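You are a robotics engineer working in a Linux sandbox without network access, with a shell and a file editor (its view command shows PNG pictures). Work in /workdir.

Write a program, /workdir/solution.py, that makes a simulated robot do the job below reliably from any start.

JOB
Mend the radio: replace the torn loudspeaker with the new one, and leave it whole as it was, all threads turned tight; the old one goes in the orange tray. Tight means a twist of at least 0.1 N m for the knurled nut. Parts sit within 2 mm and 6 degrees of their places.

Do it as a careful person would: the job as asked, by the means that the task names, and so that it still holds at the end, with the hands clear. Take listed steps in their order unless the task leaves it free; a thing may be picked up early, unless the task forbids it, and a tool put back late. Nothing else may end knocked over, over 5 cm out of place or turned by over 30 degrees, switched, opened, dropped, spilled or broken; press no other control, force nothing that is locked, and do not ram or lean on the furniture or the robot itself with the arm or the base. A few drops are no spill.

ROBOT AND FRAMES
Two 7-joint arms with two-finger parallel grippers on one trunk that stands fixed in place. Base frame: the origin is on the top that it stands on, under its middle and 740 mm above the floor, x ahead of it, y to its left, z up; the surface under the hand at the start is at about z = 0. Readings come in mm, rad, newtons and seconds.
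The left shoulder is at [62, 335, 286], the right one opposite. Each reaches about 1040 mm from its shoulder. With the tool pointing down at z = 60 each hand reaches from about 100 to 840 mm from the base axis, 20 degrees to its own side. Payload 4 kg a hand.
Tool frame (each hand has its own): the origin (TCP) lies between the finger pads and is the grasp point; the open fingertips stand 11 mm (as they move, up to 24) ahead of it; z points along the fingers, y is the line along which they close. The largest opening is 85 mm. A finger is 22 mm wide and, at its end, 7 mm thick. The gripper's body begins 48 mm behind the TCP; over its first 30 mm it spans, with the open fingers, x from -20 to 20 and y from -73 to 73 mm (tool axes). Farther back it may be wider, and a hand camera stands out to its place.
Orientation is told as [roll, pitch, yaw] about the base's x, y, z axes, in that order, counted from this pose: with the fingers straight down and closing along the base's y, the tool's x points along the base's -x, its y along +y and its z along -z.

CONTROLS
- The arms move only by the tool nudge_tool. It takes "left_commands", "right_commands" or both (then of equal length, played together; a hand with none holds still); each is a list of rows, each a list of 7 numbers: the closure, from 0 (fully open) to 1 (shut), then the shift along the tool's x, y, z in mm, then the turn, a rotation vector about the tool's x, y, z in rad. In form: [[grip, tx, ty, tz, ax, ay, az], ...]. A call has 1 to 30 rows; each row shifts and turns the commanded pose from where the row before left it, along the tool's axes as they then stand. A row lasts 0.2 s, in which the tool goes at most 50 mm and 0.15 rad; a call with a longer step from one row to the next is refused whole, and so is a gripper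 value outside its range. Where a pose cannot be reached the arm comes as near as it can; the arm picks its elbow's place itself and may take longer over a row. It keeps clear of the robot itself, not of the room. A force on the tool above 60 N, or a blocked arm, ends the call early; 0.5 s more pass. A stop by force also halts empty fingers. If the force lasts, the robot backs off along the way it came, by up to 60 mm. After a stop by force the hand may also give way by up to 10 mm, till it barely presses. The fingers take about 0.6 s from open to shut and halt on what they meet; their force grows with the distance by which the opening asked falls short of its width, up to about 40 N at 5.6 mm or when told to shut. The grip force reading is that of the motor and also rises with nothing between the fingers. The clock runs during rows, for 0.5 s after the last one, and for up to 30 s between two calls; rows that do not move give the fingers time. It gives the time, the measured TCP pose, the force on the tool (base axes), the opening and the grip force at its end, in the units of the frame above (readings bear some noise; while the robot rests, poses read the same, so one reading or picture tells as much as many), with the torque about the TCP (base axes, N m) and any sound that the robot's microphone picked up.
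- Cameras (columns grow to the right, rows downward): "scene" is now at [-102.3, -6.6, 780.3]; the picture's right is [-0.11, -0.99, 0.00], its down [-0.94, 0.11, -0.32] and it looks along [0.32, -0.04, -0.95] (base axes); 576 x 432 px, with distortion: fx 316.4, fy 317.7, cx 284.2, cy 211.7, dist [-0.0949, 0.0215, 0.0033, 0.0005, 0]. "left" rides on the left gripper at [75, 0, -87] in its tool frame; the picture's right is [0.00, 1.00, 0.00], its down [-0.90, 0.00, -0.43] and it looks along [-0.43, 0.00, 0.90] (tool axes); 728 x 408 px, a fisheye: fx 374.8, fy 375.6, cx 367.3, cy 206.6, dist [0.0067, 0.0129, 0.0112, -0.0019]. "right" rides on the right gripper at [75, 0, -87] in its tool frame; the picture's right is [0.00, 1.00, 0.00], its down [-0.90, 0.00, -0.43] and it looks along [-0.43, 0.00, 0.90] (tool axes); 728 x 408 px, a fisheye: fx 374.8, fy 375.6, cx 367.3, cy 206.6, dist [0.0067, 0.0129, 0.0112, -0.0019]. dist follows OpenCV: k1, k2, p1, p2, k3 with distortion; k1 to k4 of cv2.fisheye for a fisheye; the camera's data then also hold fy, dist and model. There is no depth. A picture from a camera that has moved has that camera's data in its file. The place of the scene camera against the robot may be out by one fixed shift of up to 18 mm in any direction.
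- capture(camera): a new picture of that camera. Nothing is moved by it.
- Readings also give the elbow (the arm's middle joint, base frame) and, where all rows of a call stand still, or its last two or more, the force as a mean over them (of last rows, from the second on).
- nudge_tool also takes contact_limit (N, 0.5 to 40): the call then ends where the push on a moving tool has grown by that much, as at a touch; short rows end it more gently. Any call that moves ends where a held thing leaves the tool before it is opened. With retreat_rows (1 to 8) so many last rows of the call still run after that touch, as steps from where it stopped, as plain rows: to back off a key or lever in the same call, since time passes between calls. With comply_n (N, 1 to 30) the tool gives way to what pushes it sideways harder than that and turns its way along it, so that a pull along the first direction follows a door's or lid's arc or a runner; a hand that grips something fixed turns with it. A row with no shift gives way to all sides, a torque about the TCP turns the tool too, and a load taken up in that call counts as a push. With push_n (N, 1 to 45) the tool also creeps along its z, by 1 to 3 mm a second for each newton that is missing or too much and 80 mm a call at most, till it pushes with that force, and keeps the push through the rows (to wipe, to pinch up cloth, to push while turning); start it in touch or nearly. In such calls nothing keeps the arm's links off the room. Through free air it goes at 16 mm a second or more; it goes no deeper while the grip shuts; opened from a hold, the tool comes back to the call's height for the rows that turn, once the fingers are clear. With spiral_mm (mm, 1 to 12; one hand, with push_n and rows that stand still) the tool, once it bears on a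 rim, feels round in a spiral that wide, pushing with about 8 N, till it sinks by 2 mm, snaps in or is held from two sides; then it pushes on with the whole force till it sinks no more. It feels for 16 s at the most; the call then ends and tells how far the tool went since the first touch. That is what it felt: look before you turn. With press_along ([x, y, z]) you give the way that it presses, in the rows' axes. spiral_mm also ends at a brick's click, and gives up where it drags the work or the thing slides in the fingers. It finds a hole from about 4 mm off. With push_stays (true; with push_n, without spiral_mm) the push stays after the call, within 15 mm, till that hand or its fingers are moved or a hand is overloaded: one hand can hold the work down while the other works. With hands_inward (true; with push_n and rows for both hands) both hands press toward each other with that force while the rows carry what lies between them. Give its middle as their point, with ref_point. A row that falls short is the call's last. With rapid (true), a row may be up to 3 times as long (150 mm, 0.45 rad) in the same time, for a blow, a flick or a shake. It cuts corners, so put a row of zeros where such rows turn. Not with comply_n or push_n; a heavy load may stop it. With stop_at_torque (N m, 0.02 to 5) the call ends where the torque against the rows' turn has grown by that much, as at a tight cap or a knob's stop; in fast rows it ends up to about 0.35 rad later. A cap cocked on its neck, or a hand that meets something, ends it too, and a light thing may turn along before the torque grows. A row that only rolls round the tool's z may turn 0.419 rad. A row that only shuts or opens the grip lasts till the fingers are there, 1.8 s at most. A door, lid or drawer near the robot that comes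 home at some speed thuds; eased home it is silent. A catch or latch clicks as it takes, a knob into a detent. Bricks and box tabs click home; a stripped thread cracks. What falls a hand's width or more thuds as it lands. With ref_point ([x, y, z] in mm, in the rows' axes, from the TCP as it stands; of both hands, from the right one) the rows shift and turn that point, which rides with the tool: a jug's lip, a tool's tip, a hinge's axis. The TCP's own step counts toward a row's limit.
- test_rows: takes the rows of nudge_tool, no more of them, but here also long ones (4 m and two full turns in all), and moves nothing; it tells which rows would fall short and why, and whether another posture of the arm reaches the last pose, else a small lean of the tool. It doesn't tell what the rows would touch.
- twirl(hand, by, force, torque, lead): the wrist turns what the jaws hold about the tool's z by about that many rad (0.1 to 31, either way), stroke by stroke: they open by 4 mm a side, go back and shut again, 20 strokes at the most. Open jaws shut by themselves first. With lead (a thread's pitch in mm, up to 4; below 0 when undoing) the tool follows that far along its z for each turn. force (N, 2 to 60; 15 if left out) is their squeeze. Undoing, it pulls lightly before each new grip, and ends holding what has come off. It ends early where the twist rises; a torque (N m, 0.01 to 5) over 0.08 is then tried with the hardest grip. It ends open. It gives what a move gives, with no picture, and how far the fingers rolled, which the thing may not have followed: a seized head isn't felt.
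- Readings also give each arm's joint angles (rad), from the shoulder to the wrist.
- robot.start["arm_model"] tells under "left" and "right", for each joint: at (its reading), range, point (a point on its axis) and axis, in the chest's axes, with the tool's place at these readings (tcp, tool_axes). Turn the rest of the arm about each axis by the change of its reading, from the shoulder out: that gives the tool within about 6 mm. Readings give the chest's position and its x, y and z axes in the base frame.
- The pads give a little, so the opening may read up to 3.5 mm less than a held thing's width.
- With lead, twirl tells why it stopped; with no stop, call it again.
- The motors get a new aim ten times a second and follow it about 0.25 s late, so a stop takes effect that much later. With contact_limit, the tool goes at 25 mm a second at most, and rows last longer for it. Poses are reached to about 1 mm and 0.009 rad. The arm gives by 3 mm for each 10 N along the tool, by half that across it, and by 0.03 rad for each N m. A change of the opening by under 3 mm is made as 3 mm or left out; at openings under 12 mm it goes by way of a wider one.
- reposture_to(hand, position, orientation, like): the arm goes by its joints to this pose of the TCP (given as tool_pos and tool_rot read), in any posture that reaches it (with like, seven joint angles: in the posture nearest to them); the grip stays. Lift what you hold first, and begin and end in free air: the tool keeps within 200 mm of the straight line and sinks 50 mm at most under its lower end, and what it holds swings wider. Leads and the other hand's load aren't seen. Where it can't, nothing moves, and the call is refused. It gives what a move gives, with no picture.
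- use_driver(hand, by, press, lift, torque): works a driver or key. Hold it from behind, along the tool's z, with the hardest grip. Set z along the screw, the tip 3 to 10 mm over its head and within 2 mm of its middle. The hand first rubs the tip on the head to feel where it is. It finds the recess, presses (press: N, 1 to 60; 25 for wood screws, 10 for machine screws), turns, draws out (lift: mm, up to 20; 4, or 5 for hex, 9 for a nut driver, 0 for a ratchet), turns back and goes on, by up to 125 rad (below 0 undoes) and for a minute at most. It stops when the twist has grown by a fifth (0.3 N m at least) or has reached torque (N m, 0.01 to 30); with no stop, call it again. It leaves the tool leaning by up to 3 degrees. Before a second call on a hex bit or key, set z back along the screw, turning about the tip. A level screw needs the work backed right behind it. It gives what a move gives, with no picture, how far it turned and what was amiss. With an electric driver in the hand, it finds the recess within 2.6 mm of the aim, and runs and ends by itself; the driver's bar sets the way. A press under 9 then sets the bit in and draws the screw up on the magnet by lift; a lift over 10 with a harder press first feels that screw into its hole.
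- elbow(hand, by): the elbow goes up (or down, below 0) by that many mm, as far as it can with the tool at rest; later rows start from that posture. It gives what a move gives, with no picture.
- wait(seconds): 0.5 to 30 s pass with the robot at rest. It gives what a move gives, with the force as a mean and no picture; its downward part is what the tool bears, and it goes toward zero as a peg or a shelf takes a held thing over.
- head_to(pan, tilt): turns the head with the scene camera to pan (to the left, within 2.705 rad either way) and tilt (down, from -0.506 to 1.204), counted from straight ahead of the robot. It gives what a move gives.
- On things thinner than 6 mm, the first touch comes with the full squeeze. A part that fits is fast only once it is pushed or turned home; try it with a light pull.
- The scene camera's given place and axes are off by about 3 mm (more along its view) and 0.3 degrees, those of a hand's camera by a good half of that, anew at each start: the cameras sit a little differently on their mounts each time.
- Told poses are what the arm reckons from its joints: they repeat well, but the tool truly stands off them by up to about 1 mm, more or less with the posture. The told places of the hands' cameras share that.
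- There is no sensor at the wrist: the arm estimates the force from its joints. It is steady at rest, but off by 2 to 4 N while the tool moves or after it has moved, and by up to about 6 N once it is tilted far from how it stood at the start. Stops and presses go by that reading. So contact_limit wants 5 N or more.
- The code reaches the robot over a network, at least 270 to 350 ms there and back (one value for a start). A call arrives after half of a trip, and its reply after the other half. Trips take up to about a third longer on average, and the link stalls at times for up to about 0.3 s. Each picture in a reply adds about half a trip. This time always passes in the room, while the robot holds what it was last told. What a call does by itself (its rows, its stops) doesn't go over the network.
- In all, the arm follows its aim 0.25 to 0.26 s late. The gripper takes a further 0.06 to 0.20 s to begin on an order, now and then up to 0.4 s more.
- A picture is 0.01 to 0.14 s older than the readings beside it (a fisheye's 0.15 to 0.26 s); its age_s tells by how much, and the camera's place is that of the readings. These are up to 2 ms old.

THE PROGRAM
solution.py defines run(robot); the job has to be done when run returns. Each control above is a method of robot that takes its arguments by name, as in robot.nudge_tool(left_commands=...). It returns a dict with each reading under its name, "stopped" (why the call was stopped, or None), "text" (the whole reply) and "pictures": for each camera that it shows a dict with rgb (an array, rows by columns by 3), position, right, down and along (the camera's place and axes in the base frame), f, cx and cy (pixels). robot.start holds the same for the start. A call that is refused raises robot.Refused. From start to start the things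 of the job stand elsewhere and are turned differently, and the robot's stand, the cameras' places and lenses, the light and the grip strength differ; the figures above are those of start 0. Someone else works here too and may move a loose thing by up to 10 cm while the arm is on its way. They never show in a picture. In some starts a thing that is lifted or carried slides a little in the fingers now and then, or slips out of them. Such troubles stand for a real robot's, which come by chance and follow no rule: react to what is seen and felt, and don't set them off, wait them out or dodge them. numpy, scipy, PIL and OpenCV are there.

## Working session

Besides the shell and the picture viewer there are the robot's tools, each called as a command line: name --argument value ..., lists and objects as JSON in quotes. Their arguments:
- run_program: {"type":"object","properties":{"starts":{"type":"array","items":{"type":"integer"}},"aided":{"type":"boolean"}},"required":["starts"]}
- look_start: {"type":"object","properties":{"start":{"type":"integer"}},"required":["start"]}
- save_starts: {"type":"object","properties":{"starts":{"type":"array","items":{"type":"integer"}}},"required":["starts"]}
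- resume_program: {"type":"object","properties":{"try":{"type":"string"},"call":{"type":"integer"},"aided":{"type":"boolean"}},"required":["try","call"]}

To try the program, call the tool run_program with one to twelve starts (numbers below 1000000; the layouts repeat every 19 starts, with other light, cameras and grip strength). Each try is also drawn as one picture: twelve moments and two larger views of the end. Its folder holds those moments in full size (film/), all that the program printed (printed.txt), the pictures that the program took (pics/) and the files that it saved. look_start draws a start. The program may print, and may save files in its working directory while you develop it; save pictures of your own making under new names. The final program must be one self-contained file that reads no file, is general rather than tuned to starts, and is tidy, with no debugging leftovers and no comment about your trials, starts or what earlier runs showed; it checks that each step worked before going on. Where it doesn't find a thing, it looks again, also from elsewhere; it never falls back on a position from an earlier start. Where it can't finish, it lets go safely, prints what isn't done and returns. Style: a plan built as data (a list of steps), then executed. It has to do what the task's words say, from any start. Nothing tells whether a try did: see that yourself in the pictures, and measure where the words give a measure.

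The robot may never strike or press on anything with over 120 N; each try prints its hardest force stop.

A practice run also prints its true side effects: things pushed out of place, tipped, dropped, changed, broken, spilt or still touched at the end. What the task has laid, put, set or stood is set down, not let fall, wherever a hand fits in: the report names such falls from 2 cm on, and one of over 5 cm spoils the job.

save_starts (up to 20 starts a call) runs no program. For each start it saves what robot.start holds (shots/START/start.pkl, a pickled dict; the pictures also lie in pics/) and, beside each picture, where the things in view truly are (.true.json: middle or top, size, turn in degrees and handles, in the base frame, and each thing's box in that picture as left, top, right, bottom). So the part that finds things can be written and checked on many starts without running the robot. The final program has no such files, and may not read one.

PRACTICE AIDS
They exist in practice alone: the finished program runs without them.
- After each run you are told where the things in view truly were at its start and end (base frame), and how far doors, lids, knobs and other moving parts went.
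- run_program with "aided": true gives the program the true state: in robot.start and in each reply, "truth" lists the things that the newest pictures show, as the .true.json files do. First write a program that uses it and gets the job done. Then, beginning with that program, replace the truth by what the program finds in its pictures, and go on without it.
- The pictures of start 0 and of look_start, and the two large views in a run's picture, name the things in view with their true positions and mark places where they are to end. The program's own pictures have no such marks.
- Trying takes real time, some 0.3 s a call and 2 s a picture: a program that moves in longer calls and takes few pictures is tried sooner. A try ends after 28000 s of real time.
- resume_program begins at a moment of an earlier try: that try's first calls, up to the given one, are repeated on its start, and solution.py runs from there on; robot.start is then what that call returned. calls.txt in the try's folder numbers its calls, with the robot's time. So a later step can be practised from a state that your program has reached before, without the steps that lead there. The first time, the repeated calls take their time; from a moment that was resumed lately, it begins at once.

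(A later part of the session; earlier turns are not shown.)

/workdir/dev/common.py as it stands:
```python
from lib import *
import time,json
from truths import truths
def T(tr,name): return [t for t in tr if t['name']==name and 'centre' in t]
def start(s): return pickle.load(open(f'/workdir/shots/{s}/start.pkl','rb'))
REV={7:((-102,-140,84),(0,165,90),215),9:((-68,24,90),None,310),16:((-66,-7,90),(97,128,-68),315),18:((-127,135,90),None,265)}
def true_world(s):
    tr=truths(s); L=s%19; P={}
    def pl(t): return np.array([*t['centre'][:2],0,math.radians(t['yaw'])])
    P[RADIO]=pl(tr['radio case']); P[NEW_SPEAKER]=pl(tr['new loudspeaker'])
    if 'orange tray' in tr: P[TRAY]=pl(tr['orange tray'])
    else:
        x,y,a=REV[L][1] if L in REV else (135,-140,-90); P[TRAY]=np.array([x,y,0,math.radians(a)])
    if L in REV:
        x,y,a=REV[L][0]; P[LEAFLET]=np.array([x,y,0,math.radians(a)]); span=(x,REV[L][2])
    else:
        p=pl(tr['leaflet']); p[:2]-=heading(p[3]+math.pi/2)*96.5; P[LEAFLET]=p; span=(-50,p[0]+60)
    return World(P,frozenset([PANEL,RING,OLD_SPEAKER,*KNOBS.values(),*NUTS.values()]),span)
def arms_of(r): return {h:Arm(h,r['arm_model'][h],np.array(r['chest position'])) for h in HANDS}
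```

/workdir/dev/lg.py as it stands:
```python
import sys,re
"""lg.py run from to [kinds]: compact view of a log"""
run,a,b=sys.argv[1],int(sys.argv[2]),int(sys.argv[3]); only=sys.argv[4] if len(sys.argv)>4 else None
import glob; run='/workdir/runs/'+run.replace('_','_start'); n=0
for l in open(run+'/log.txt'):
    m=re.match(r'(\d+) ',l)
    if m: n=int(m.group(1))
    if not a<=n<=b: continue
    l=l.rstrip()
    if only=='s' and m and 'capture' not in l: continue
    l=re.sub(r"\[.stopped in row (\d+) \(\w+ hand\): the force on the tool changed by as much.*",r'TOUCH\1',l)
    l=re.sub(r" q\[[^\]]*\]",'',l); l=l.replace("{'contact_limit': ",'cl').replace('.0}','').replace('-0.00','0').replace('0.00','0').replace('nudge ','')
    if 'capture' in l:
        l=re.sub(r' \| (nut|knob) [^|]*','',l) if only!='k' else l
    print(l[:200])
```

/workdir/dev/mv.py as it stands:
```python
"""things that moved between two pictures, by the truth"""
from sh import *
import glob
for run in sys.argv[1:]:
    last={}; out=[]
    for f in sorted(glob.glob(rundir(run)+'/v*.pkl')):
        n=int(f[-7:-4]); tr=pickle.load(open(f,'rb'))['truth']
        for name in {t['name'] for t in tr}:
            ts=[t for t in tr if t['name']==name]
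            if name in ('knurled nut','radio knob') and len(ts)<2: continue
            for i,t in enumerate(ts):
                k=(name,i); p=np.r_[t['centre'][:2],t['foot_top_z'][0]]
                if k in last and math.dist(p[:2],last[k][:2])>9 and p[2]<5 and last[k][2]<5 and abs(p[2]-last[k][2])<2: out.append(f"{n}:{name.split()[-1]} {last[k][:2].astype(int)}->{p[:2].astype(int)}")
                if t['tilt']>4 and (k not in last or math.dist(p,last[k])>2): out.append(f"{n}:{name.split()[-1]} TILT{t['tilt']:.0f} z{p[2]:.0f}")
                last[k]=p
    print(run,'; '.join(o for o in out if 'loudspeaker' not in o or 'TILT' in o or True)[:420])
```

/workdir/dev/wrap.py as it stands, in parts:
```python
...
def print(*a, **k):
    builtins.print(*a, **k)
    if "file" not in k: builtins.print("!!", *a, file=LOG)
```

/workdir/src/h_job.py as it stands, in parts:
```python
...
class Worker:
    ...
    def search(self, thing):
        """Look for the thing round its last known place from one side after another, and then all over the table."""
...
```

```bash
cd /workdir/dev; ls ../runs | tail -14 | tr '\n' ' '; echo; grep "^==" ../runs/029_start14/log.txt | tail -3; python3 lg.py 029_14 140 166 | cut -c1-210
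```

```text
028_start8 028_start9 029_start13 029_start14 029_start16 029_start17 029_start18 029_start19 029_start20 029_start21 029_start22 029_start23 029_start24 029_start25 
== 10 lift off the front panel (after call 132, t 509)
== 11 lift out the clamp ring with the grille (after call 141, t 534)
== 12 lay the torn loudspeaker in the tray (after call 150, t 557)
140 t532 r 1r  [145.0 135.3 23.1 0 0 -2.88] F[-0.9 1.9 -0.1] Mz-0.12 w70.0
141 t534 r 2r  [144.9 135.1 62.3 0 0 -2.88] F[-0.4 2.0 0.4] Mz-0.15 w70.0
== 11 lift out the clamp ring with the grille (after call 141, t 534)
142 t537 r 11r  [232.3 -0.6 90.8 -0.01 0 -1.53] F[-1.6 2.0 0.6] Mz-0.03 w62.7
143 capture right case 232,-2 z0 y-87 | loudspeaker 63,186 z0 y-156 | ring 232,-2 z27 y-87 | grille 232,-2 z28 y-87 | panel 143,135 z0 y-165| knob 147,29 z0 y-120| knob 265,211 z0 y-60 | tray 131,-97 
    see radio r9 guess [232.7 -0.4 0.0 -1.53] -> [233.1 -1.0 0.0 -1.53] (-87.7) score 0.61 seen 0.86
144 t542 r 12r cl6 [233.4 -0.2 46.9 0.01 0 -1.53] F[-1.0 1.4 0.7] Mz0.12 w62.7
145 t543 r 1r  [233.5 -0.1 47.4 0.01 0.01 -1.53] F[-1.0 1.4 0.8] Mz0.14 w50.3
146 t546 r 11r cl16 [233.4 0.1 90.9 0.01 0.01 -1.53] F[-0.7 1.3 -1.0] Mz-0.14 w50.3
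147 t551 r 16r  [146.6 223.7 59.2 0 0 2.88] F[-1.6 1.3 0.5] Mz0.04 w50.3
148 t554 r 15r cl6 [145.9 224.6 21.0 0 0 2.88] F[-1.8 1.0 1.9] Mz-0.02 w50.3 TOUCH14
149 t556 r 1r  [146.0 224.6 20.9 0 0 2.88] F[-1.6 1.2 1.6] Mz-0.02 w62.4
150 t557 r 2r  [145.8 224.8 61.4 0 0 2.88] F[-0.4 1.5 0.2] Mz-0.08 w62.4
== 12 lay the torn loudspeaker in the tray (after call 150, t 557)
151 t560 r 6r  [192.1 99.0 240.1 0 0 2.88] F[-1.0 1.1 0.5] Mz-0.01 w30.4
152 t567 repos r 0r  [360.1 -320.1 420.0 0 0 -2.62] F[0.1 2.3 -0.5] Mz0 w30.4
153 t570 l 12r  [231.3 -1.5 110.3 0.01 0 1.61] F[-1.2 1.5 0.1] Mz-0.17 w58.0
154 capture left case 234,-2 z0 y-88 | loudspeaker 63,186 z0 y-156 | ring 144,225 z0 y165 | grille 144,225 z1 y165 | panel 143,135 z0 y-165| knob 147,29 z0 y-120| knob 265,211 z0 y-60 | loudspeaker 23
    see radio r9 guess [233.1 -1.0 0.0 -1.53] -> [233.1 -1.1 0.0 -1.53] (-87.9) score 0.77 seen 0.83
155 t575 l 17r cl6 [234.3 -0.4 45.4 0 0 1.61] F[-1.1 2.5 -1.1] Mz-0.05 w58.0
156 t577 l 1r  [233.7 -3.2 54.1 -0.01 0.01 1.61] F[-6.9 0.8 19.7] Mz-0.18 w16.3
!! While trying to lay the torn loudspeaker in the tray: the fingers missed the torn loudspeaker.
157 t579 l 1r  [235.1 -4.8 62.4 -0.03 0.01 1.61] F[0.9 0.1 -1.3] Mz-0.05 w28.4
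158 t580 l 1r  [234.6 -0.2 55.1 -0.01 0 1.62] F[0.2 2.5 0.0] Mz0.14 w28.4
159 t582 l 1r  [234.4 -5.1 72.6 -0.02 0.01 1.61] F[-0.8 -0.5 -1.3] Mz-0.28 w28.4
160 t584 l 5r  [233.9 -5.2 240.4 0 0 1.60] F[0.1 0.5 -0.9] Mz-0.16 w31.3
161 t586 repos l 0r  [360.0 319.9 420.6 0 0.01 2.62] F[-1.4 1.0 -2.9] Mz-0.22 w31.3
162 t590 l 12r  [231.0 -1.3 110.6 0.01 -0.01 1.60] F[-1.5 0.6 -0.2] Mz0.02 w58.5
163 capture left case 242,-4 z0 y-88 | loudspeaker 63,186 z0 y-156 | ring 144,225 z0 y165 | grille 144,225 z1 y165 | panel 143,135 z0 y-165| knob 147,29 z0 y-120| knob 265,211 z0 y-60 | loudspeaker 24
    see radio r9 guess [233.1 -1.1 0.0 -1.53] -> [240.6 -2.3 0.0 -1.54] (-88.4) score 0.80 seen 0.86
164 t592 l 1r  [241.0 -2.0 111.1 0 0.01 1.60] F[-0.1 0.4 0.1] Mz0.08 w58.5
165 capture left case 242,-4 z0 y-88 | loudspeaker 63,186 z0 y-156 | ring 144,225 z0 y165 | grille 144,225 z1 y165 | panel 143,135 z0 y-165| knob 147,29 z0 y-120| knob 265,211 z0 y-60 | loudspeaker 24
    see radio r9 guess [240.6 -2.3 0.0 -1.54] -> [240.5 -2.6 0.0 -1.54] (-88.4) score 0.81 seen 0.86
166 t597 l 17r cl6 [240.4 -2.4 44.2 0 0 1.60] F[0.6 1.7 0.2] Mz-0.01 w58.5
```

```bash
cd /workdir/dev && python3 mv.py 029_13 029_14 029_16 029_17 029_18 029_19 029_20 029_21 029_22 029_23 029_24 029_25; grep "^==" ../runs/029_start21/log.txt | tail -5; python3 lg.py 029_21 132 186 | cut -c1-210
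```

```text
029_13 
029_14 20:case [169 136]->[230  -2]; 163:loudspeaker TILT32 z-4
029_16 20:case [178 -55]->[214  -1]; 340:case [219  -4]->[178 -52]; 340:loudspeaker [220  -4]->[177 -52]
029_17 20:case [185  80]->[213   1]; 364:case [217   4]->[187  79]; 364:loudspeaker [218   4]->[187  79]
029_18 20:case [147  66]->[206   1]; 152:knob [128  59]->[ 93 -34]; 324:knob [ 93 -34]->[ 142 -122]; 360:case [211   4]->[148  68]; 360:loudspeaker [211   4]->[148  68]
029_19 
029_20 20:case [103  25]->[199  -1]; 358:case [203   2]->[100  27]; 358:loudspeaker [203   2]->[100  27]
029_21 20:case [140  35]->[190   2]; 49:loudspeaker [  6 217]->[214 150]; 141:loudspeaker [214 150]->[119 124]; 162:panel TILT7 z0
029_22 20:case [157  90]->[222  63]; 179:nut [ 63 196]->[123 264]; 274:nut [123 264]->[138 136]; 359:case [221  66]->[158  89]; 359:loudspeaker [221  66]->[158  89]
029_23 20:case [160  61]->[215   0]; 382:case [218  -2]->[159  63]; 382:loudspeaker [218  -2]->[159  63]
029_24 22:case [193  72]->[214   0]; 196:panel [156 150]->[192 201]; 366:case [216  -1]->[192  71]; 366:loudspeaker [216  -1]->[192  71]
029_25 20:case [163 120]->[215   2]; 209:nut [ 221 -149]->[ 194 -224]; 354:case [216   3]->[162 122]; 354:loudspeaker [216   3]->[162 122]
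== 9 unscrew the tuning nut (after call 109, t 375)
== 10 lift off the front panel (after call 139, t 539)
== 11 lift out the clamp ring with the grille (after call 158, t 583)
== 12 lay the torn loudspeaker in the tray (after call 169, t 617)
== 13 seat the new loudspeaker (after call 179, t 642)
132 t515 r 10r cl16 [192.1 -67.3 97.5 0.01 0 -1.05] F[-1.0 -1.0 -2.8] Mz-0.19 w18.9
133 t517 l 2r  [218.6 55.1 99.5 -0.22 -0.26 -1.54] F[0.0 -1.2 -0.5] Mz0.12 w0.0
134 t519 l 4r  [219.5 54.9 239.7 0 0 -1.57] F[0.2 -0.3 -0.5] Mz0.04 w30.0
135 t528 repos l 0r  [360.1 320.1 420.2 0 0 2.62] F[-0.1 -1.0 -0.6] Mz0.13 w30.0
136 t533 r 16r  [227.2 224.6 64.7 0 0 0] F[0.0 -2.5 -2.1] Mz-0.06 w18.9
137 t536 r 15r cl6 [228.8 225.5 26.2 0 0 0] F[-0.2 -2.2 0.8] Mz0.08 w18.9 TOUCH13
138 t538 r 1r  [228.8 225.5 26.2 0 0 0] F[-0.4 -1.9 0.2] Mz0.07 w30.9
139 t539 r 2r  [228.2 225.6 66.8 0 0 0] F[-0.1 -1.2 -2.8] Mz-0.14 w30.9
== 10 lift off the front panel (after call 139, t 539)
140 t543 r 13r  [192.3 2.4 92.6 0 0 -1.57] F[-1.0 -2.4 -0.3] Mz-0.05 w69.9
141 capture right case 192,4 z0 y-89 | loudspeaker 119,124 z0 y101 | grille 193,4 z28 y-89 | panel 192,4 z22 y-89| knob 183,-150 z0 y-45| knob 122,-74 z0 y-75 | tray 80,-190 z0 y-90
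    see radio r9 guess [191.5 2.6 0.0 -1.56] -> [193.0 3.3 0.0 -1.55] (-89.1) score 0.82 seen 0.80
142 t547 r 13r cl6 [193.3 3.3 44.8 -0.01 0 -1.55] F[-1.5 -1.0 -1.2] Mz0.16 w69.9
143 t549 r 1r  [193.2 3.3 45.0 -0.01 0 -1.55] F[-1.6 -0.7 -0.8] Mz0.07 w57.9
144 t553 r 16r cl16 [193.5 3.2 94.0 -0.01 0 -1.55] F[-2.5 -0.4 -2.2] Mz-0.11 w57.9
145 t556 r 11r  [122.5 150.1 62.7 0.01 0.01 -1.83] F[-1.0 -1.1 -0.2] Mz0.11 w57.9
146 t559 r 15r cl6 [123.2 149.3 34.1 -0.01 0 -1.83] F[-0.8 -0.5 -0.8] Mz0 w57.9 TOUCH10
147 t560 r 9r cl6 [123.0 151.3 34.2 0.01 -0.01 -1.83] F[-1.4 -0.4 -1.2] Mz-0.10 w57.9 TOUCH4
148 t562 r 2r  [122.7 150.9 62.9 0.01 -0.01 -1.83] F[-1.7 -0.9 -1.9] Mz0.12 w57.9
149 t568 r 25r  [123.6 194.8 62.8 0 0 1.31] F[-1.6 -1.3 0.0] Mz-0.05 w57.9
150 t570 r 15r cl6 [123.5 194.4 45.6 0 0.01 1.31] F[0.8 -1.5 2.0] Mz-0.12 w57.9 TOUCH7
151 t572 r 12r cl6 [123.2 195.1 45.8 0 0 1.31] F[0.3 -1.5 0.4] Mz-0.05 w57.9 TOUCH4
152 t573 r 1r  [122.7 195.4 62.7 0.01 -0.01 1.31] F[0.5 -0.6 -1.6] Mz-0.13 w57.9
153 t574 r 2r  [153.3 223.8 63.4 0 0.01 1.04] F[-2.7 -2.2 -2.8] Mz0.02 w57.9
154 t577 r 16r cl6 [154.2 225.8 45.5 0 0 1.04] F[-1.0 -0.9 -0.7] Mz0.07 w57.9 TOUCH8
155 t578 r 12r cl6 [153.2 225.2 44.2 0 0 1.04] F[-0.5 -1.4 -0.9] Mz-0.01 w57.9 TOUCH4
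156 t580 r 11r cl6 [152.6 224.7 44.1 0 -0.01 1.04] F[-0.6 -1.8 -1.1] Mz0.03 w57.9 TOUCH4
157 t581 r 1r  [152.5 224.9 44.2 0 0 1.04] F[-0.6 -1.7 -0.8] Mz0.03 w69.6
158 t583 r 2r  [153.2 224.7 84.5 0 -0.01 1.04] F[-0.9 -2.8 -2.6] Mz-0.10 w69.6
== 11 lift out the clamp ring with the grille (after call 158, t 583)
159 t586 r 6r  [151.6 224.3 320.2 0 0 1.04] F[-0.4 -1.9 -0.6] Mz-0.03 w29.7
160 t592 repos r 0r  [359.9 -320.1 420.5 0 0 -2.62] F[-0.5 -0.3 -1.5] Mz-0.05 w29.7
161 t596 l 13r  [194.0 3.8 90.8 0 0 1.59] F[0.0 -0.1 0.0] Mz0.23 w62.7
162 capture left case 193,3 z0 y-89 | loudspeaker 119,125 z0 y100 | ring 193,3 z27 y-89 | grille 193,3 z28 y-89 | panel 155,222 z0 y58 TILT7| knob 183,-150 z0 y-45| knob 122,-74 z0 y-75 | tray 80,-190
    see radio r9 guess [193.0 3.3 0.0 -1.55] -> [193.5 4.2 0.0 -1.56] (-89.5) score 0.67 seen 0.83
163 t601 l 12r cl6 [192.2 3.7 46.2 0.01 0 1.58] F[-0.8 0.3 -0.4] Mz0.23 w62.7
164 t603 l 1r  [192.4 3.6 46.3 0 0 1.58] F[-0.9 0.3 -0.4] Mz0.19 w50.4
165 t607 l 12r cl16 [192.3 3.5 91.1 0 0 1.58] F[0.1 -1.4 0.2] Mz0.13 w50.4
166 t611 l 16r  [-55.9 -180.1 57.5 0 0 1.57] F[-0.6 -0.2 0.5] Mz0.12 w50.4
167 t614 l 15r cl6 [-57.3 -179.8 20.8 0 0 1.57] F[-0.2 -0.3 1.7] Mz0.22 w50.4 TOUCH13
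168 t616 l 1r  [-57.3 -179.8 20.8 0 0 1.57] F[-0.1 -0.5 1.0] Mz0.22 w62.4
169 t617 l 2r  [-57.0 -180.4 61.1 0 0 1.57] F[0.0 -0.7 -0.2] Mz0.07 w62.4
== 12 lay the torn loudspeaker in the tray (after call 169, t 617)
170 t620 l 11r  [193.5 4.2 111.9 0 0 1.57] F[0.0 -0.2 0.5] Mz0.31 w58.5
171 capture left case 193,3 z0 y-89 | loudspeaker 119,125 z0 y100 | ring -57,-180 z0 y-90 | grille -57,-180 z1 y-90 | panel 155,222 z0 y58 TILT7| knob 183,-150 z0 y-45| knob 122,-74 z0 y-75 | loudspea
    see radio r9 guess [193.5 4.2 0.0 -1.56] -> [193.5 4.2 0.0 -1.56] (-89.5) score 0.73 seen 0.83
172 t626 l 18r cl6 [193.7 3.7 43.0 -0.01 0 1.58] F[0.2 0.1 0.8] Mz0.31 w58.5
173 t627 l 1r  [193.8 3.7 43.9 -0.01 0 1.58] F[-0.4 0.3 3.0] Mz0.17 w45.9
174 t632 l 17r cl16 [193.0 4.0 110.7 -0.01 0 1.58] F[0.4 0.0 0.4] Mz0.05 w45.9
175 t635 l 12r  [78.6 -191.8 83.7 0 0 2.61] F[0.4 -0.9 0.1] Mz0.11 w45.9
176 capture left case 194,3 z0 y-89 | loudspeaker 119,125 z0 y100 | ring -57,-180 z0 y-90 | grille -57,-180 z1 y-90 | panel 155,222 z0 y58 TILT7| knob 183,-150 z0 y-45| knob 122,-74 z0 y-75 | loudspea
    see orange tray r9 guess [77.8 -191.0 0.0 1.56] -> [80.7 -189.5 0.0 1.57] (89.9) score 0.65 seen 0.58
177 t639 l 15r cl6 [81.2 -189.3 44.0 0 0 2.61] F[-0.4 -1.1 0.9] Mz0.27 w45.9 TOUCH14
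178 t641 l 1r  [81.2 -189.3 43.9 0 0 2.61] F[-0.4 -1.5 0.4] Mz0.26 w58.5
179 t642 l 2r  [80.8 -189.2 84.2 0 0 2.61] F[-0.4 0.0 1.1] Mz0.16 w58.5
== 13 seat the new loudspeaker (after call 179, t 642)
180 t644 l 6r  [142.4 -71.9 240.4 -0.01 0.01 2.61] F[-0.8 -0.4 0.2] Mz0.19 w30.3
181 t650 repos l 0r  [360.1 319.3 420.3 0 0 2.62] F[-0.7 -1.1 -0.3] Mz-0.01 w30.3
182 t654 r 15r  [214.4 149.8 80.1 0 0 -1.57] F[-1.7 -2.3 -1.4] Mz-0.04 w57.6
183 capture right case 194,3 z0 y-89 | loudspeaker 119,125 z0 y100 | ring -57,-180 z0 y-90 | grille -57,-180 z1 y-90 | panel 155,222 z0 y58 TILT7| knob 183,-150 z0 y-45| knob 122,-74 z0 y-75 | loudspe
    see new loudspeaker r9 guess [213.9 150.7 0.0 0] -> [210.1 159.6 0.0 0] (-0.0) score 0.12 seen 1.00
    see new loudspeaker r30 guess [213.9 150.7 0.0 0] -> [239.8 176.3 0.0 0] (-0.0) score 0.25 seen 0.59
    see new loudspeaker r120 guess [213.9 150.7 0.0 0] -> [119.3 123.9 0.0 0] (-0.0) score 0.56 seen 0.77
!! While trying to seat the new loudspeaker: no hand can carry the new loudspeaker from where it is.
184 t659 r 12r  [328.8 -277.7 241.2 0 0 -1.57] F[-1.4 -1.2 0.6] Mz-0.03 w29.7
185 t663 repos r 0r  [359.7 -319.1 419.9 0 0 -2.62] F[-0.3 -2.7 -2.1] Mz-0.13 w29.7
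!! While trying to seat the new loudspeaker: no hand can carry the new loudspeaker from where it is.
!! While trying to seat the new loudspeaker: no hand can carry the new loudspeaker from where it is.
!! While trying to seat the new loudspeaker: no hand can carry the new loudspeaker from where it is.
!! FAILED at 13 seat the new loudspeaker call 185
```

```bash
cd /workdir/dev && grep -E "^(143|154|163) capture" ../runs/029_start14/log.txt | cut -c1-420; python3 sh.py 029_14 154 163; for r in ../runs/028_start* ../runs/029_start*; do awk '/^== 12/{f=1} /^== 13/{f=0} f' $r/log.txt | grep -B1 -m1 -E " w(4[0-9]|[0-3]?[0-9])\.[0-9] .*" >/dev/null; echo -n "$(basename $r) "; awk '/^== 12/{f=1} /^== 13/{f=0} f' $r/log.txt | grep -A1 -m1 "contact_limit': 6" | sed -E 's/ q\[.*//; s/nudge //; s/\{[^}]*\}//' | tr '\n' ' ' | cut -c1-200; echo; done
```

```text
143 capture right case 232,-2 z0 y-87 | loudspeaker 63,186 z0 y-156 | ring 232,-2 z27 y-87 | grille 232,-2 z28 y-87 | panel 143,135 z0 y-165 | nut 220,-165 z0 y-15 | knob 147,29 z0 y-120 | nut -1,195 z0 y116 | knob 265,211 z0 y-60 | tray 131,-97 z0 y-173
154 capture left case 234,-2 z0 y-88 | loudspeaker 63,186 z0 y-156 | ring 144,225 z0 y165 | grille 144,225 z1 y165 | panel 143,135 z0 y-165 | nut 220,-165 z0 y-15 | knob 147,29 z0 y-120 | nut -1,195 z0 y116 | knob 265,211 z0 y-60 | loudspeaker 234,-2 z4 y-87 | tray 131,-97 z0 y-173
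163 capture left case 242,-4 z0 y-88 | loudspeaker 63,186 z0 y-156 | ring 144,225 z0 y165 | grille 144,225 z1 y165 | panel 143,135 z0 y-165 | nut 220,-165 z0 y-15 | knob 147,29 z0 y-120 | nut -1,195 z0 y116 | knob 265,211 z0 y-60 | loudspeaker 241,-4 z-4 y-86 TILT32 | tray 131,-97 z0 y-173
028_start1 154 t585 l 18r  [196.3 -1.4 44.3 0.00 0.01 1.59] F[1.6 -0.1 0.0] Mz0.19 w58.1 155 t587 l 1r  [196.5 -1.4 44.5 0.00 0.01 1.58] F[1.6 0.0 -0.4] Mz0.20 w46.0 

028_start10 162 t587 l 17r  [206.2 13.9 43.3 -0.00 0.00 1.56] F[0.3 -0.8 1.9] Mz-0.04 w58.0 163 t589 l 1r  [206.0 13.6 43.9 0.00 0.01 1.56] F[0.1 -0.2 1.3] Mz-0.07 w46.1 

028_start11 163 t590 l 17r  [225.7 -0.6 43.6 -0.01 0.01 1.59] F[0.7 2.3 -0.2] Mz0.00 w57.9 164 t592 l 1r  [225.5 -0.6 43.9 -0.01 0.01 1.59] F[0.9 2.6 -0.3] Mz0.01 w45.9 

028_start12 168 t612 l 18r  [214.1 58.6 44.5 0.00 0.00 1.58] F[2.0 -0.8 1.9] Mz0.08 w58.1 169 t614 l 1r  [214.4 58.4 44.5 -0.00 0.00 1.58] F[0.8 -1.1 -0.3] Mz0.11 w45.9 

028_start15 157 t591 r 17r  [263.7 -96.5 43.7 0.00 0.00 -1.53] F[-0.2 -0.6 0.2] Mz0.01 w58.0 158 t593 r 1r  [263.7 -96.8 44.2 0.00 -0.01 -1.53] F[0.1 -0.9 0.7] Mz-0.10 w46.0 

028_start2 162 t599 l 18r  [188.1 -2.5 44.4 0.00 -0.01 1.59] F[-0.6 -0.2 -1.0] Mz0.12 w58.4 163 t601 l 1r  [188.3 -2.6 44.6 0.00 -0.01 1.59] F[-0.4 0.0 -0.8] Mz0.10 w46.1 

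028_start3 153 t568 l 17r  [224.9 27.5 44.4 0.01 -0.00 1.75] F[0.0 1.3 -0.4] Mz0.09 w58.8 154 t569 l 1r  [225.0 27.5 44.8 0.01 -0.00 1.75] F[0.2 1.1 0.0] Mz0.07 w45.8 

028_start4 153 t548 l 18r  [215.6 -2.4 43.7 0.00 0.00 1.60] F[-0.3 0.9 0.6] Mz0.19 w58.0 154 t550 l 1r  [215.9 -2.3 43.9 0.00 0.00 1.60] F[-0.5 1.1 3.5] Mz0.18 w46.0 

028_start5 153 t565 l 17r  [214.7 0.1 43.3 0.00 -0.00 1.56] F[0.0 -0.8 2.4] Mz-0.09 w58.4 154 t567 l 1r  [214.9 -0.0 43.8 0.00 -0.00 1.56] F[0.0 -1.3 2.0] Mz-0.14 w46.1 

028_start6 157 t592 l 17r  [207.2 26.2 45.3 0.00 0.00 1.57] F[-1.3 -1.0 -1.5] Mz0.20 w57.7 158 t594 l 1r  [207.2 26.2 45.8 0.00 0.00 1.57] F[-1.0 -0.8 -1.0] Mz0.19 w45.8 

028_start8 145 t548 l 17r  [181.2 -14.5 45.0 0.00 0.01 1.85] F[-0.7 -0.2 2.7] Mz0.23 w58.1 146 t550 l 1r  [181.8 -14.4 45.5 0.01 0.00 1.85] F[-1.4 -0.8 6.1] Mz0.24 w45.9 

028_start9 157 t553 r 17r  [215.6 -2.8 44.1 0.00 0.00 -1.57] F[0.0 0.8 2.7] Mz0.15 w57.9 158 t554 r 1r  [215.7 -2.6 44.5 0.00 0.00 -1.57] F[-0.1 0.8 2.7] Mz0.15 w46.1 

029_start13 143 t542 l 18r  [204.5 45.7 43.0 0.00 0.00 1.47] F[1.1 2.9 -0.7] Mz-0.05 w58.0 144 t544 l 1r  [204.9 45.2 43.8 0.00 0.00 1.47] F[1.4 3.6 4.4] Mz-0.08 w46.0 

029_start14 155 t575 l 17r  [234.3 -0.4 45.4 -0.00 0.00 1.61] F[-1.1 2.5 -1.1] Mz-0.05 w58.0 156 t577 l 1r  [233.7 -3.2 54.1 -0.01 0.01 1.61] F[-6.9 0.8 19.7] Mz-0.18 w16.3 

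029_start16 151 t552 r 17r  [218.2 2.1 43.9 0.00 0.00 -1.55] F[1.1 1.0 1.2] Mz0.02 w58.3 152 t554 r 1r  [218.2 2.2 44.1 0.00 0.00 -1.55] F[1.2 1.1 1.7] Mz0.01 w46.0 

029_start17 160 t591 l 18r  [217.1 5.1 45.1 -0.00 0.00 1.80] F[-4.4 -0.5 2.1] Mz0.11 w57.5 161 t593 l 1r  [217.5 4.7 45.5 0.00 0.00 1.80] F[-3.9 -1.4 4.4] Mz0.03 w46.0 

029_start18 153 t568 r 18r  [209.6 1.2 44.3 -0.00 -0.00 -1.56] F[0.0 1.4 2.4] Mz-0.08 w58.5 154 t570 r 1r  [209.7 1.3 44.7 -0.00 -0.00 -1.56] F[0.0 1.3 2.5] Mz-0.07 w45.9 

029_start19 143 t555 l 17r  [192.1 -26.9 44.1 -0.01 0.00 1.63] F[0.6 1.2 -1.0] Mz0.19 w58.3 144 t557 l 1r  [192.3 -27.1 44.7 -0.01 0.00 1.63] F[0.8 1.5 -0.8] Mz0.17 w46.0 

029_start20 153 t567 l 17r  [201.7 -0.3 44.2 0.00 0.00 1.58] F[0.7 0.6 -0.3] Mz-0.02 w58.0 154 t569 l 1r  [202.2 0.4 44.4 0.00 0.00 1.58] F[0.6 0.1 -0.5] Mz-0.06 w46.0 

029_start21 172 t626 l 18r  [193.7 3.7 43.0 -0.01 -0.00 1.58] F[0.2 0.1 0.8] Mz0.31 w58.5 173 t627 l 1r  [193.8 3.7 43.9 -0.01 -0.00 1.58] F[-0.4 0.3 3.0] Mz0.17 w45.9 

029_start22 155 t569 l 18r  [220.3 64.2 43.7 0.00 -0.00 1.59] F[-2.8 0.9 0.9] Mz-0.22 w58.1 156 t571 l 1r  [220.5 64.1 44.1 0.00 0.00 1.59] F[-3.0 0.9 0.9] Mz-0.21 w45.9 

029_start23 153 t552 l 18r  [216.1 -0.1 42.6 0.00 -0.01 1.55] F[-1.1 -1.6 1.1] Mz-0.13 w58.5 154 t554 l 1r  [216.5 -0.7 44.2 0.00 -0.01 1.55] F[-1.9 -1.6 2.8] Mz0.05 w46.0 

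029_start24 154 t583 l 17r  [213.6 -2.1 43.4 0.00 -0.01 1.60] F[-0.7 0.7 4.4] Mz0.03 w58.3 155 t585 l 1r  [214.0 -2.5 43.9 0.00 -0.01 1.60] F[-1.0 0.8 3.6] Mz0.01 w46.0 

029_start25 157 t573 l 18r  [217.1 2.7 44.0 0.00 0.00 1.58] F[-0.6 0.8 -0.2] Mz-0.01 w58.0 158 t576 l 1r  [216.8 2.4 44.5 0.00 0.00 1.58] F[0.6 1.3 2.7] Mz-0.03 w46.0 
```

View /tmp/o.png

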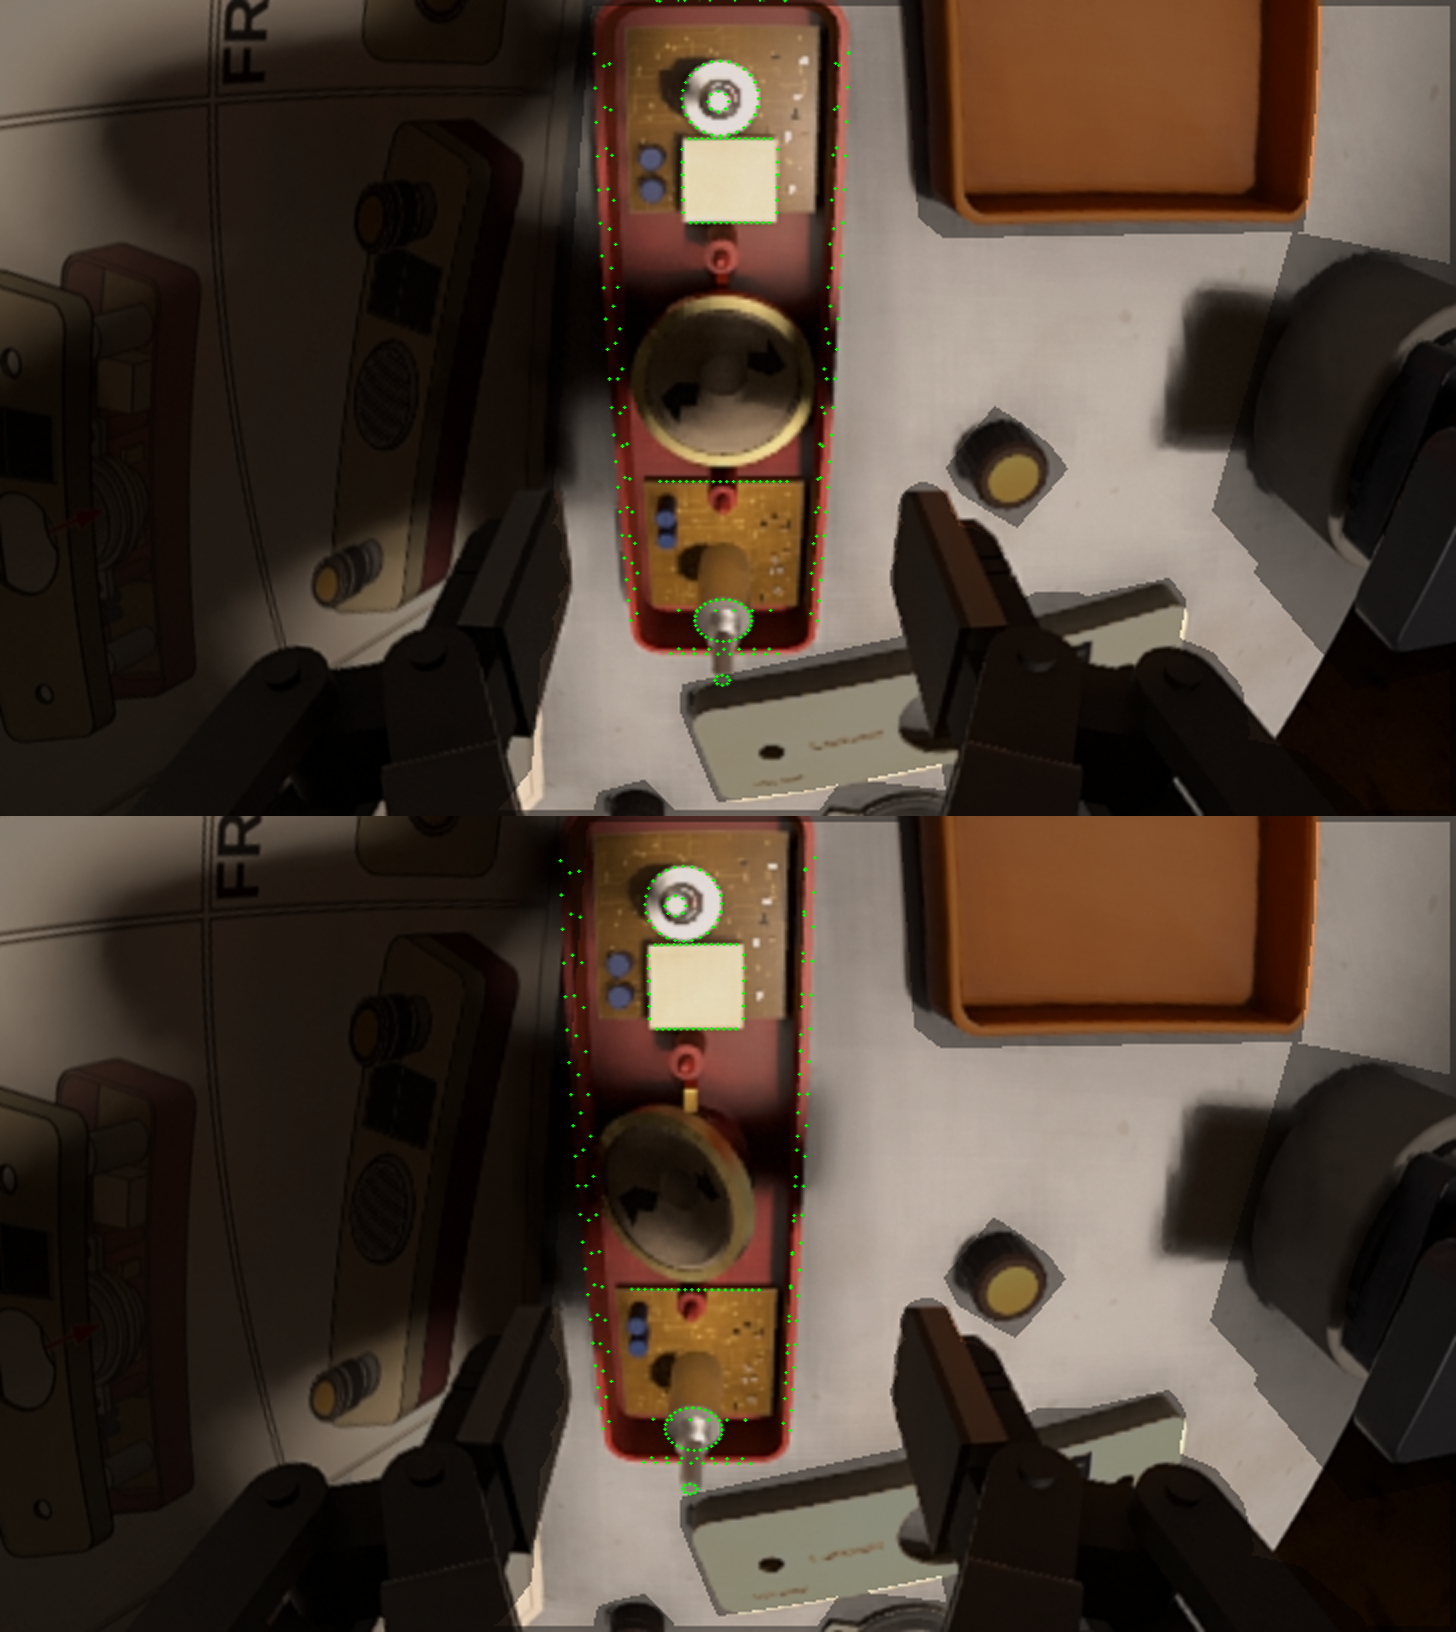

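```bash
cd /workdir/dev && python3 mv.py 028_1 028_2 028_3 028_4 028_5 028_6 028_8 028_9 028_10 028_11 028_12 028_15 027_0 027_7 027_15 | sed -E 's/[0-9]+:(case|loudspeaker) \[[^;]*;? ?/&/g'; for a in "029_18 knob 128 59 100 153" "029_22 nut 63 196 120 180" "029_24 panel 156 150 135 197" "029_25 nut 221 -149 130 210" "029_21 loudspeaker 214 150 49 142"; do set -- $a; echo "$a"; python3 - "$@" <<'E'
import sys,re,math
run,name,x,y,a,b=sys.argv[1:]; x,y,a,b=float(x),float(y),int(a),int(b); out=[]
for l in open('/workdir/runs/'+run.replace('_','_start')+'/log.txt'):
    m=re.match(r'(\d+) (t\d+|capture)',l)
    if not m or not a<=int(m.group(1))<=b: continue
    if m.group(2)=='capture':
        there=any(math.dist((float(u),float(v)),(x,y))<4 for u,v in re.findall(name+r' (-?\d+),(-?\d+)',l)); out.append(f"{m.group(1)}{'+' if there else '-'}")
    else:
        p=list(map(float,re.search(r'\[([^\]]*)\] F',l).group(1).split())); d=math.dist(p[:2],(x,y))
        if d<130 and p[2]<150: out.append(f"{m.group(1)}:d{d:.0f}z{p[2]:.0f}")
print(' '.join(out)[-520:])
E
done
```

```text
028_1 20:case [103  25]->[198  -1]; 376:case [196   1]->[105  27]; 376:loudspeaker [196   1]->[105  27]
028_2 20:case [140  35]->[190  -1]; 49:loudspeaker [  6 217]->[212 151]; 358:case [192   0]->[141  37]; 358:loudspeaker [192  -1]->[141  36]
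028_3 20:case [157  90]->[222  27]; 352:case [228  31]->[157  88]; 352:loudspeaker [227  31]->[156  88]
028_4 20:case [160  61]->[215  -4]; 304:case [216  -1]->[204  -2]; 304:loudspeaker [216  -1]->[204  -2]; 368:case [204   0]->[161  65]; 368:loudspeaker [204   0]->[161  65]
028_5 22:case [193  72]->[214  -1]; 409:case [215  -3]->[195  71]; 409:loudspeaker [215  -3]->[195  72]
028_6 20:case [162 120]->[206  25]; 347:case [208  27]->[163 120]; 347:loudspeaker [208  27]->[163 120]
028_8 
028_9 20:case [233  89]->[214  -1]; 347:case [215  -2]->[231  90]; 347:loudspeaker [216  -3]->[232  90]
028_10 20:case [140  70]->[206  16]; 49:loudspeaker [145 265]->[255 210]; 221:nut [ 209 -121]->[165 150]; 353:case [208  16]->[139  68]; 353:loudspeaker [208  16]->[139  68]
028_11 20:case [149  77]->[222   1]; 49:loudspeaker [167 300]->[ 53 181]; 362:case [228   1]->[149  78]; 362:loudspeaker [228   1]->[149  78]
028_12 25:case [189 172]->[213  59]; 54:loudspeaker [ 67 242]->[ 249 -166]; 185:loudspeaker TILT60 z-11
028_15 20:case [ 43 162]->[262 -98]; 343:case [264 -95]->[ 42 164]; 343:loudspeaker [264 -95]->[ 43 164]
027_0 
027_7 24:case [107 -19]->[173   0]; 420:case [178   0]->[109 -21]; 420:loudspeaker [178   0]->[109 -21]
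027_15 20:case [ 43 162]->[262 -98]; 313:nut [89 90]->[91 -1]
029_18 knob 128 59 100 153
101:d79z96 102+ 103:d81z97 104+ 108:d81z62 109:d81z63 110:d81z62 111:d82z63 112:d81z63 113:d82z63 114:d82z62 115:d81z62 116:d82z63 117:d82z63 118:d82z63 119:d82z62 120:d82z69 121:d80z68 122:d80z68 123:d81z97 131:d99z94 132+ 133:d98z44 134:d98z44 135:d98z94 142:d98z91 143+ 144:d101z47 145:d100z47 146:d101z91 147:d92z58 148:d93z21 149:d93z21 150:d92z61 151:d99z112 152- 153:d100z44
029_22 nut 63 196 120 180
129:d2z67 130:d1z26 131:d1z26 132:d2z67 134+ 138:d74z63 139:d76z22 140:d76z22 141:d76z63 143+ 147:d79z60 148:d77z21 149:d77z21 150:d76z61 154+ 159+ 167+ 172+ 178:d77z59 179- 180:d77z18
029_24 panel 156 150 135 197
136:d1z63 137:d2z23 138:d1z23 139:d2z63 143+ 153+ 158+ 164:d124z79 165+ 166:d122z40 167:d122z41 168:d122z80 170+ 179+ 185+ 194+ 195:d1z62 196- 197:d53z62
029_25 nut 221 -149 130 210
134+ 145+ 156+ 160:d91z84 161+ 162:d90z45 163:d90z45 164:d90z85 168+ 173+ 180+ 186+ 195+ 197+ 202+ 208:d1z65 209- 210:d64z65
029_21 loudspeaker 214 150 49 142
49+ 53:d81z74 54:d81z74 55:d80z97 66+ 67:d95z98 68:d108z62 69:d108z61 73:d95z99 82:d82z96 83+ 87:d80z62 88:d80z62 89:d81z62 90:d80z62 91:d80z62 92:d80z62 93:d81z62 94:d81z62 95:d81z62 96:d80z62 97:d81z62 98:d80z62 99:d80z69 100:d81z68 101:d81z68 102:d81z96 113+ 114:d99z100 115:d107z62 116:d107z61 133:d95z100 136:d76z65 137:d77z26 138:d77z26 139:d77z67 141-
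```

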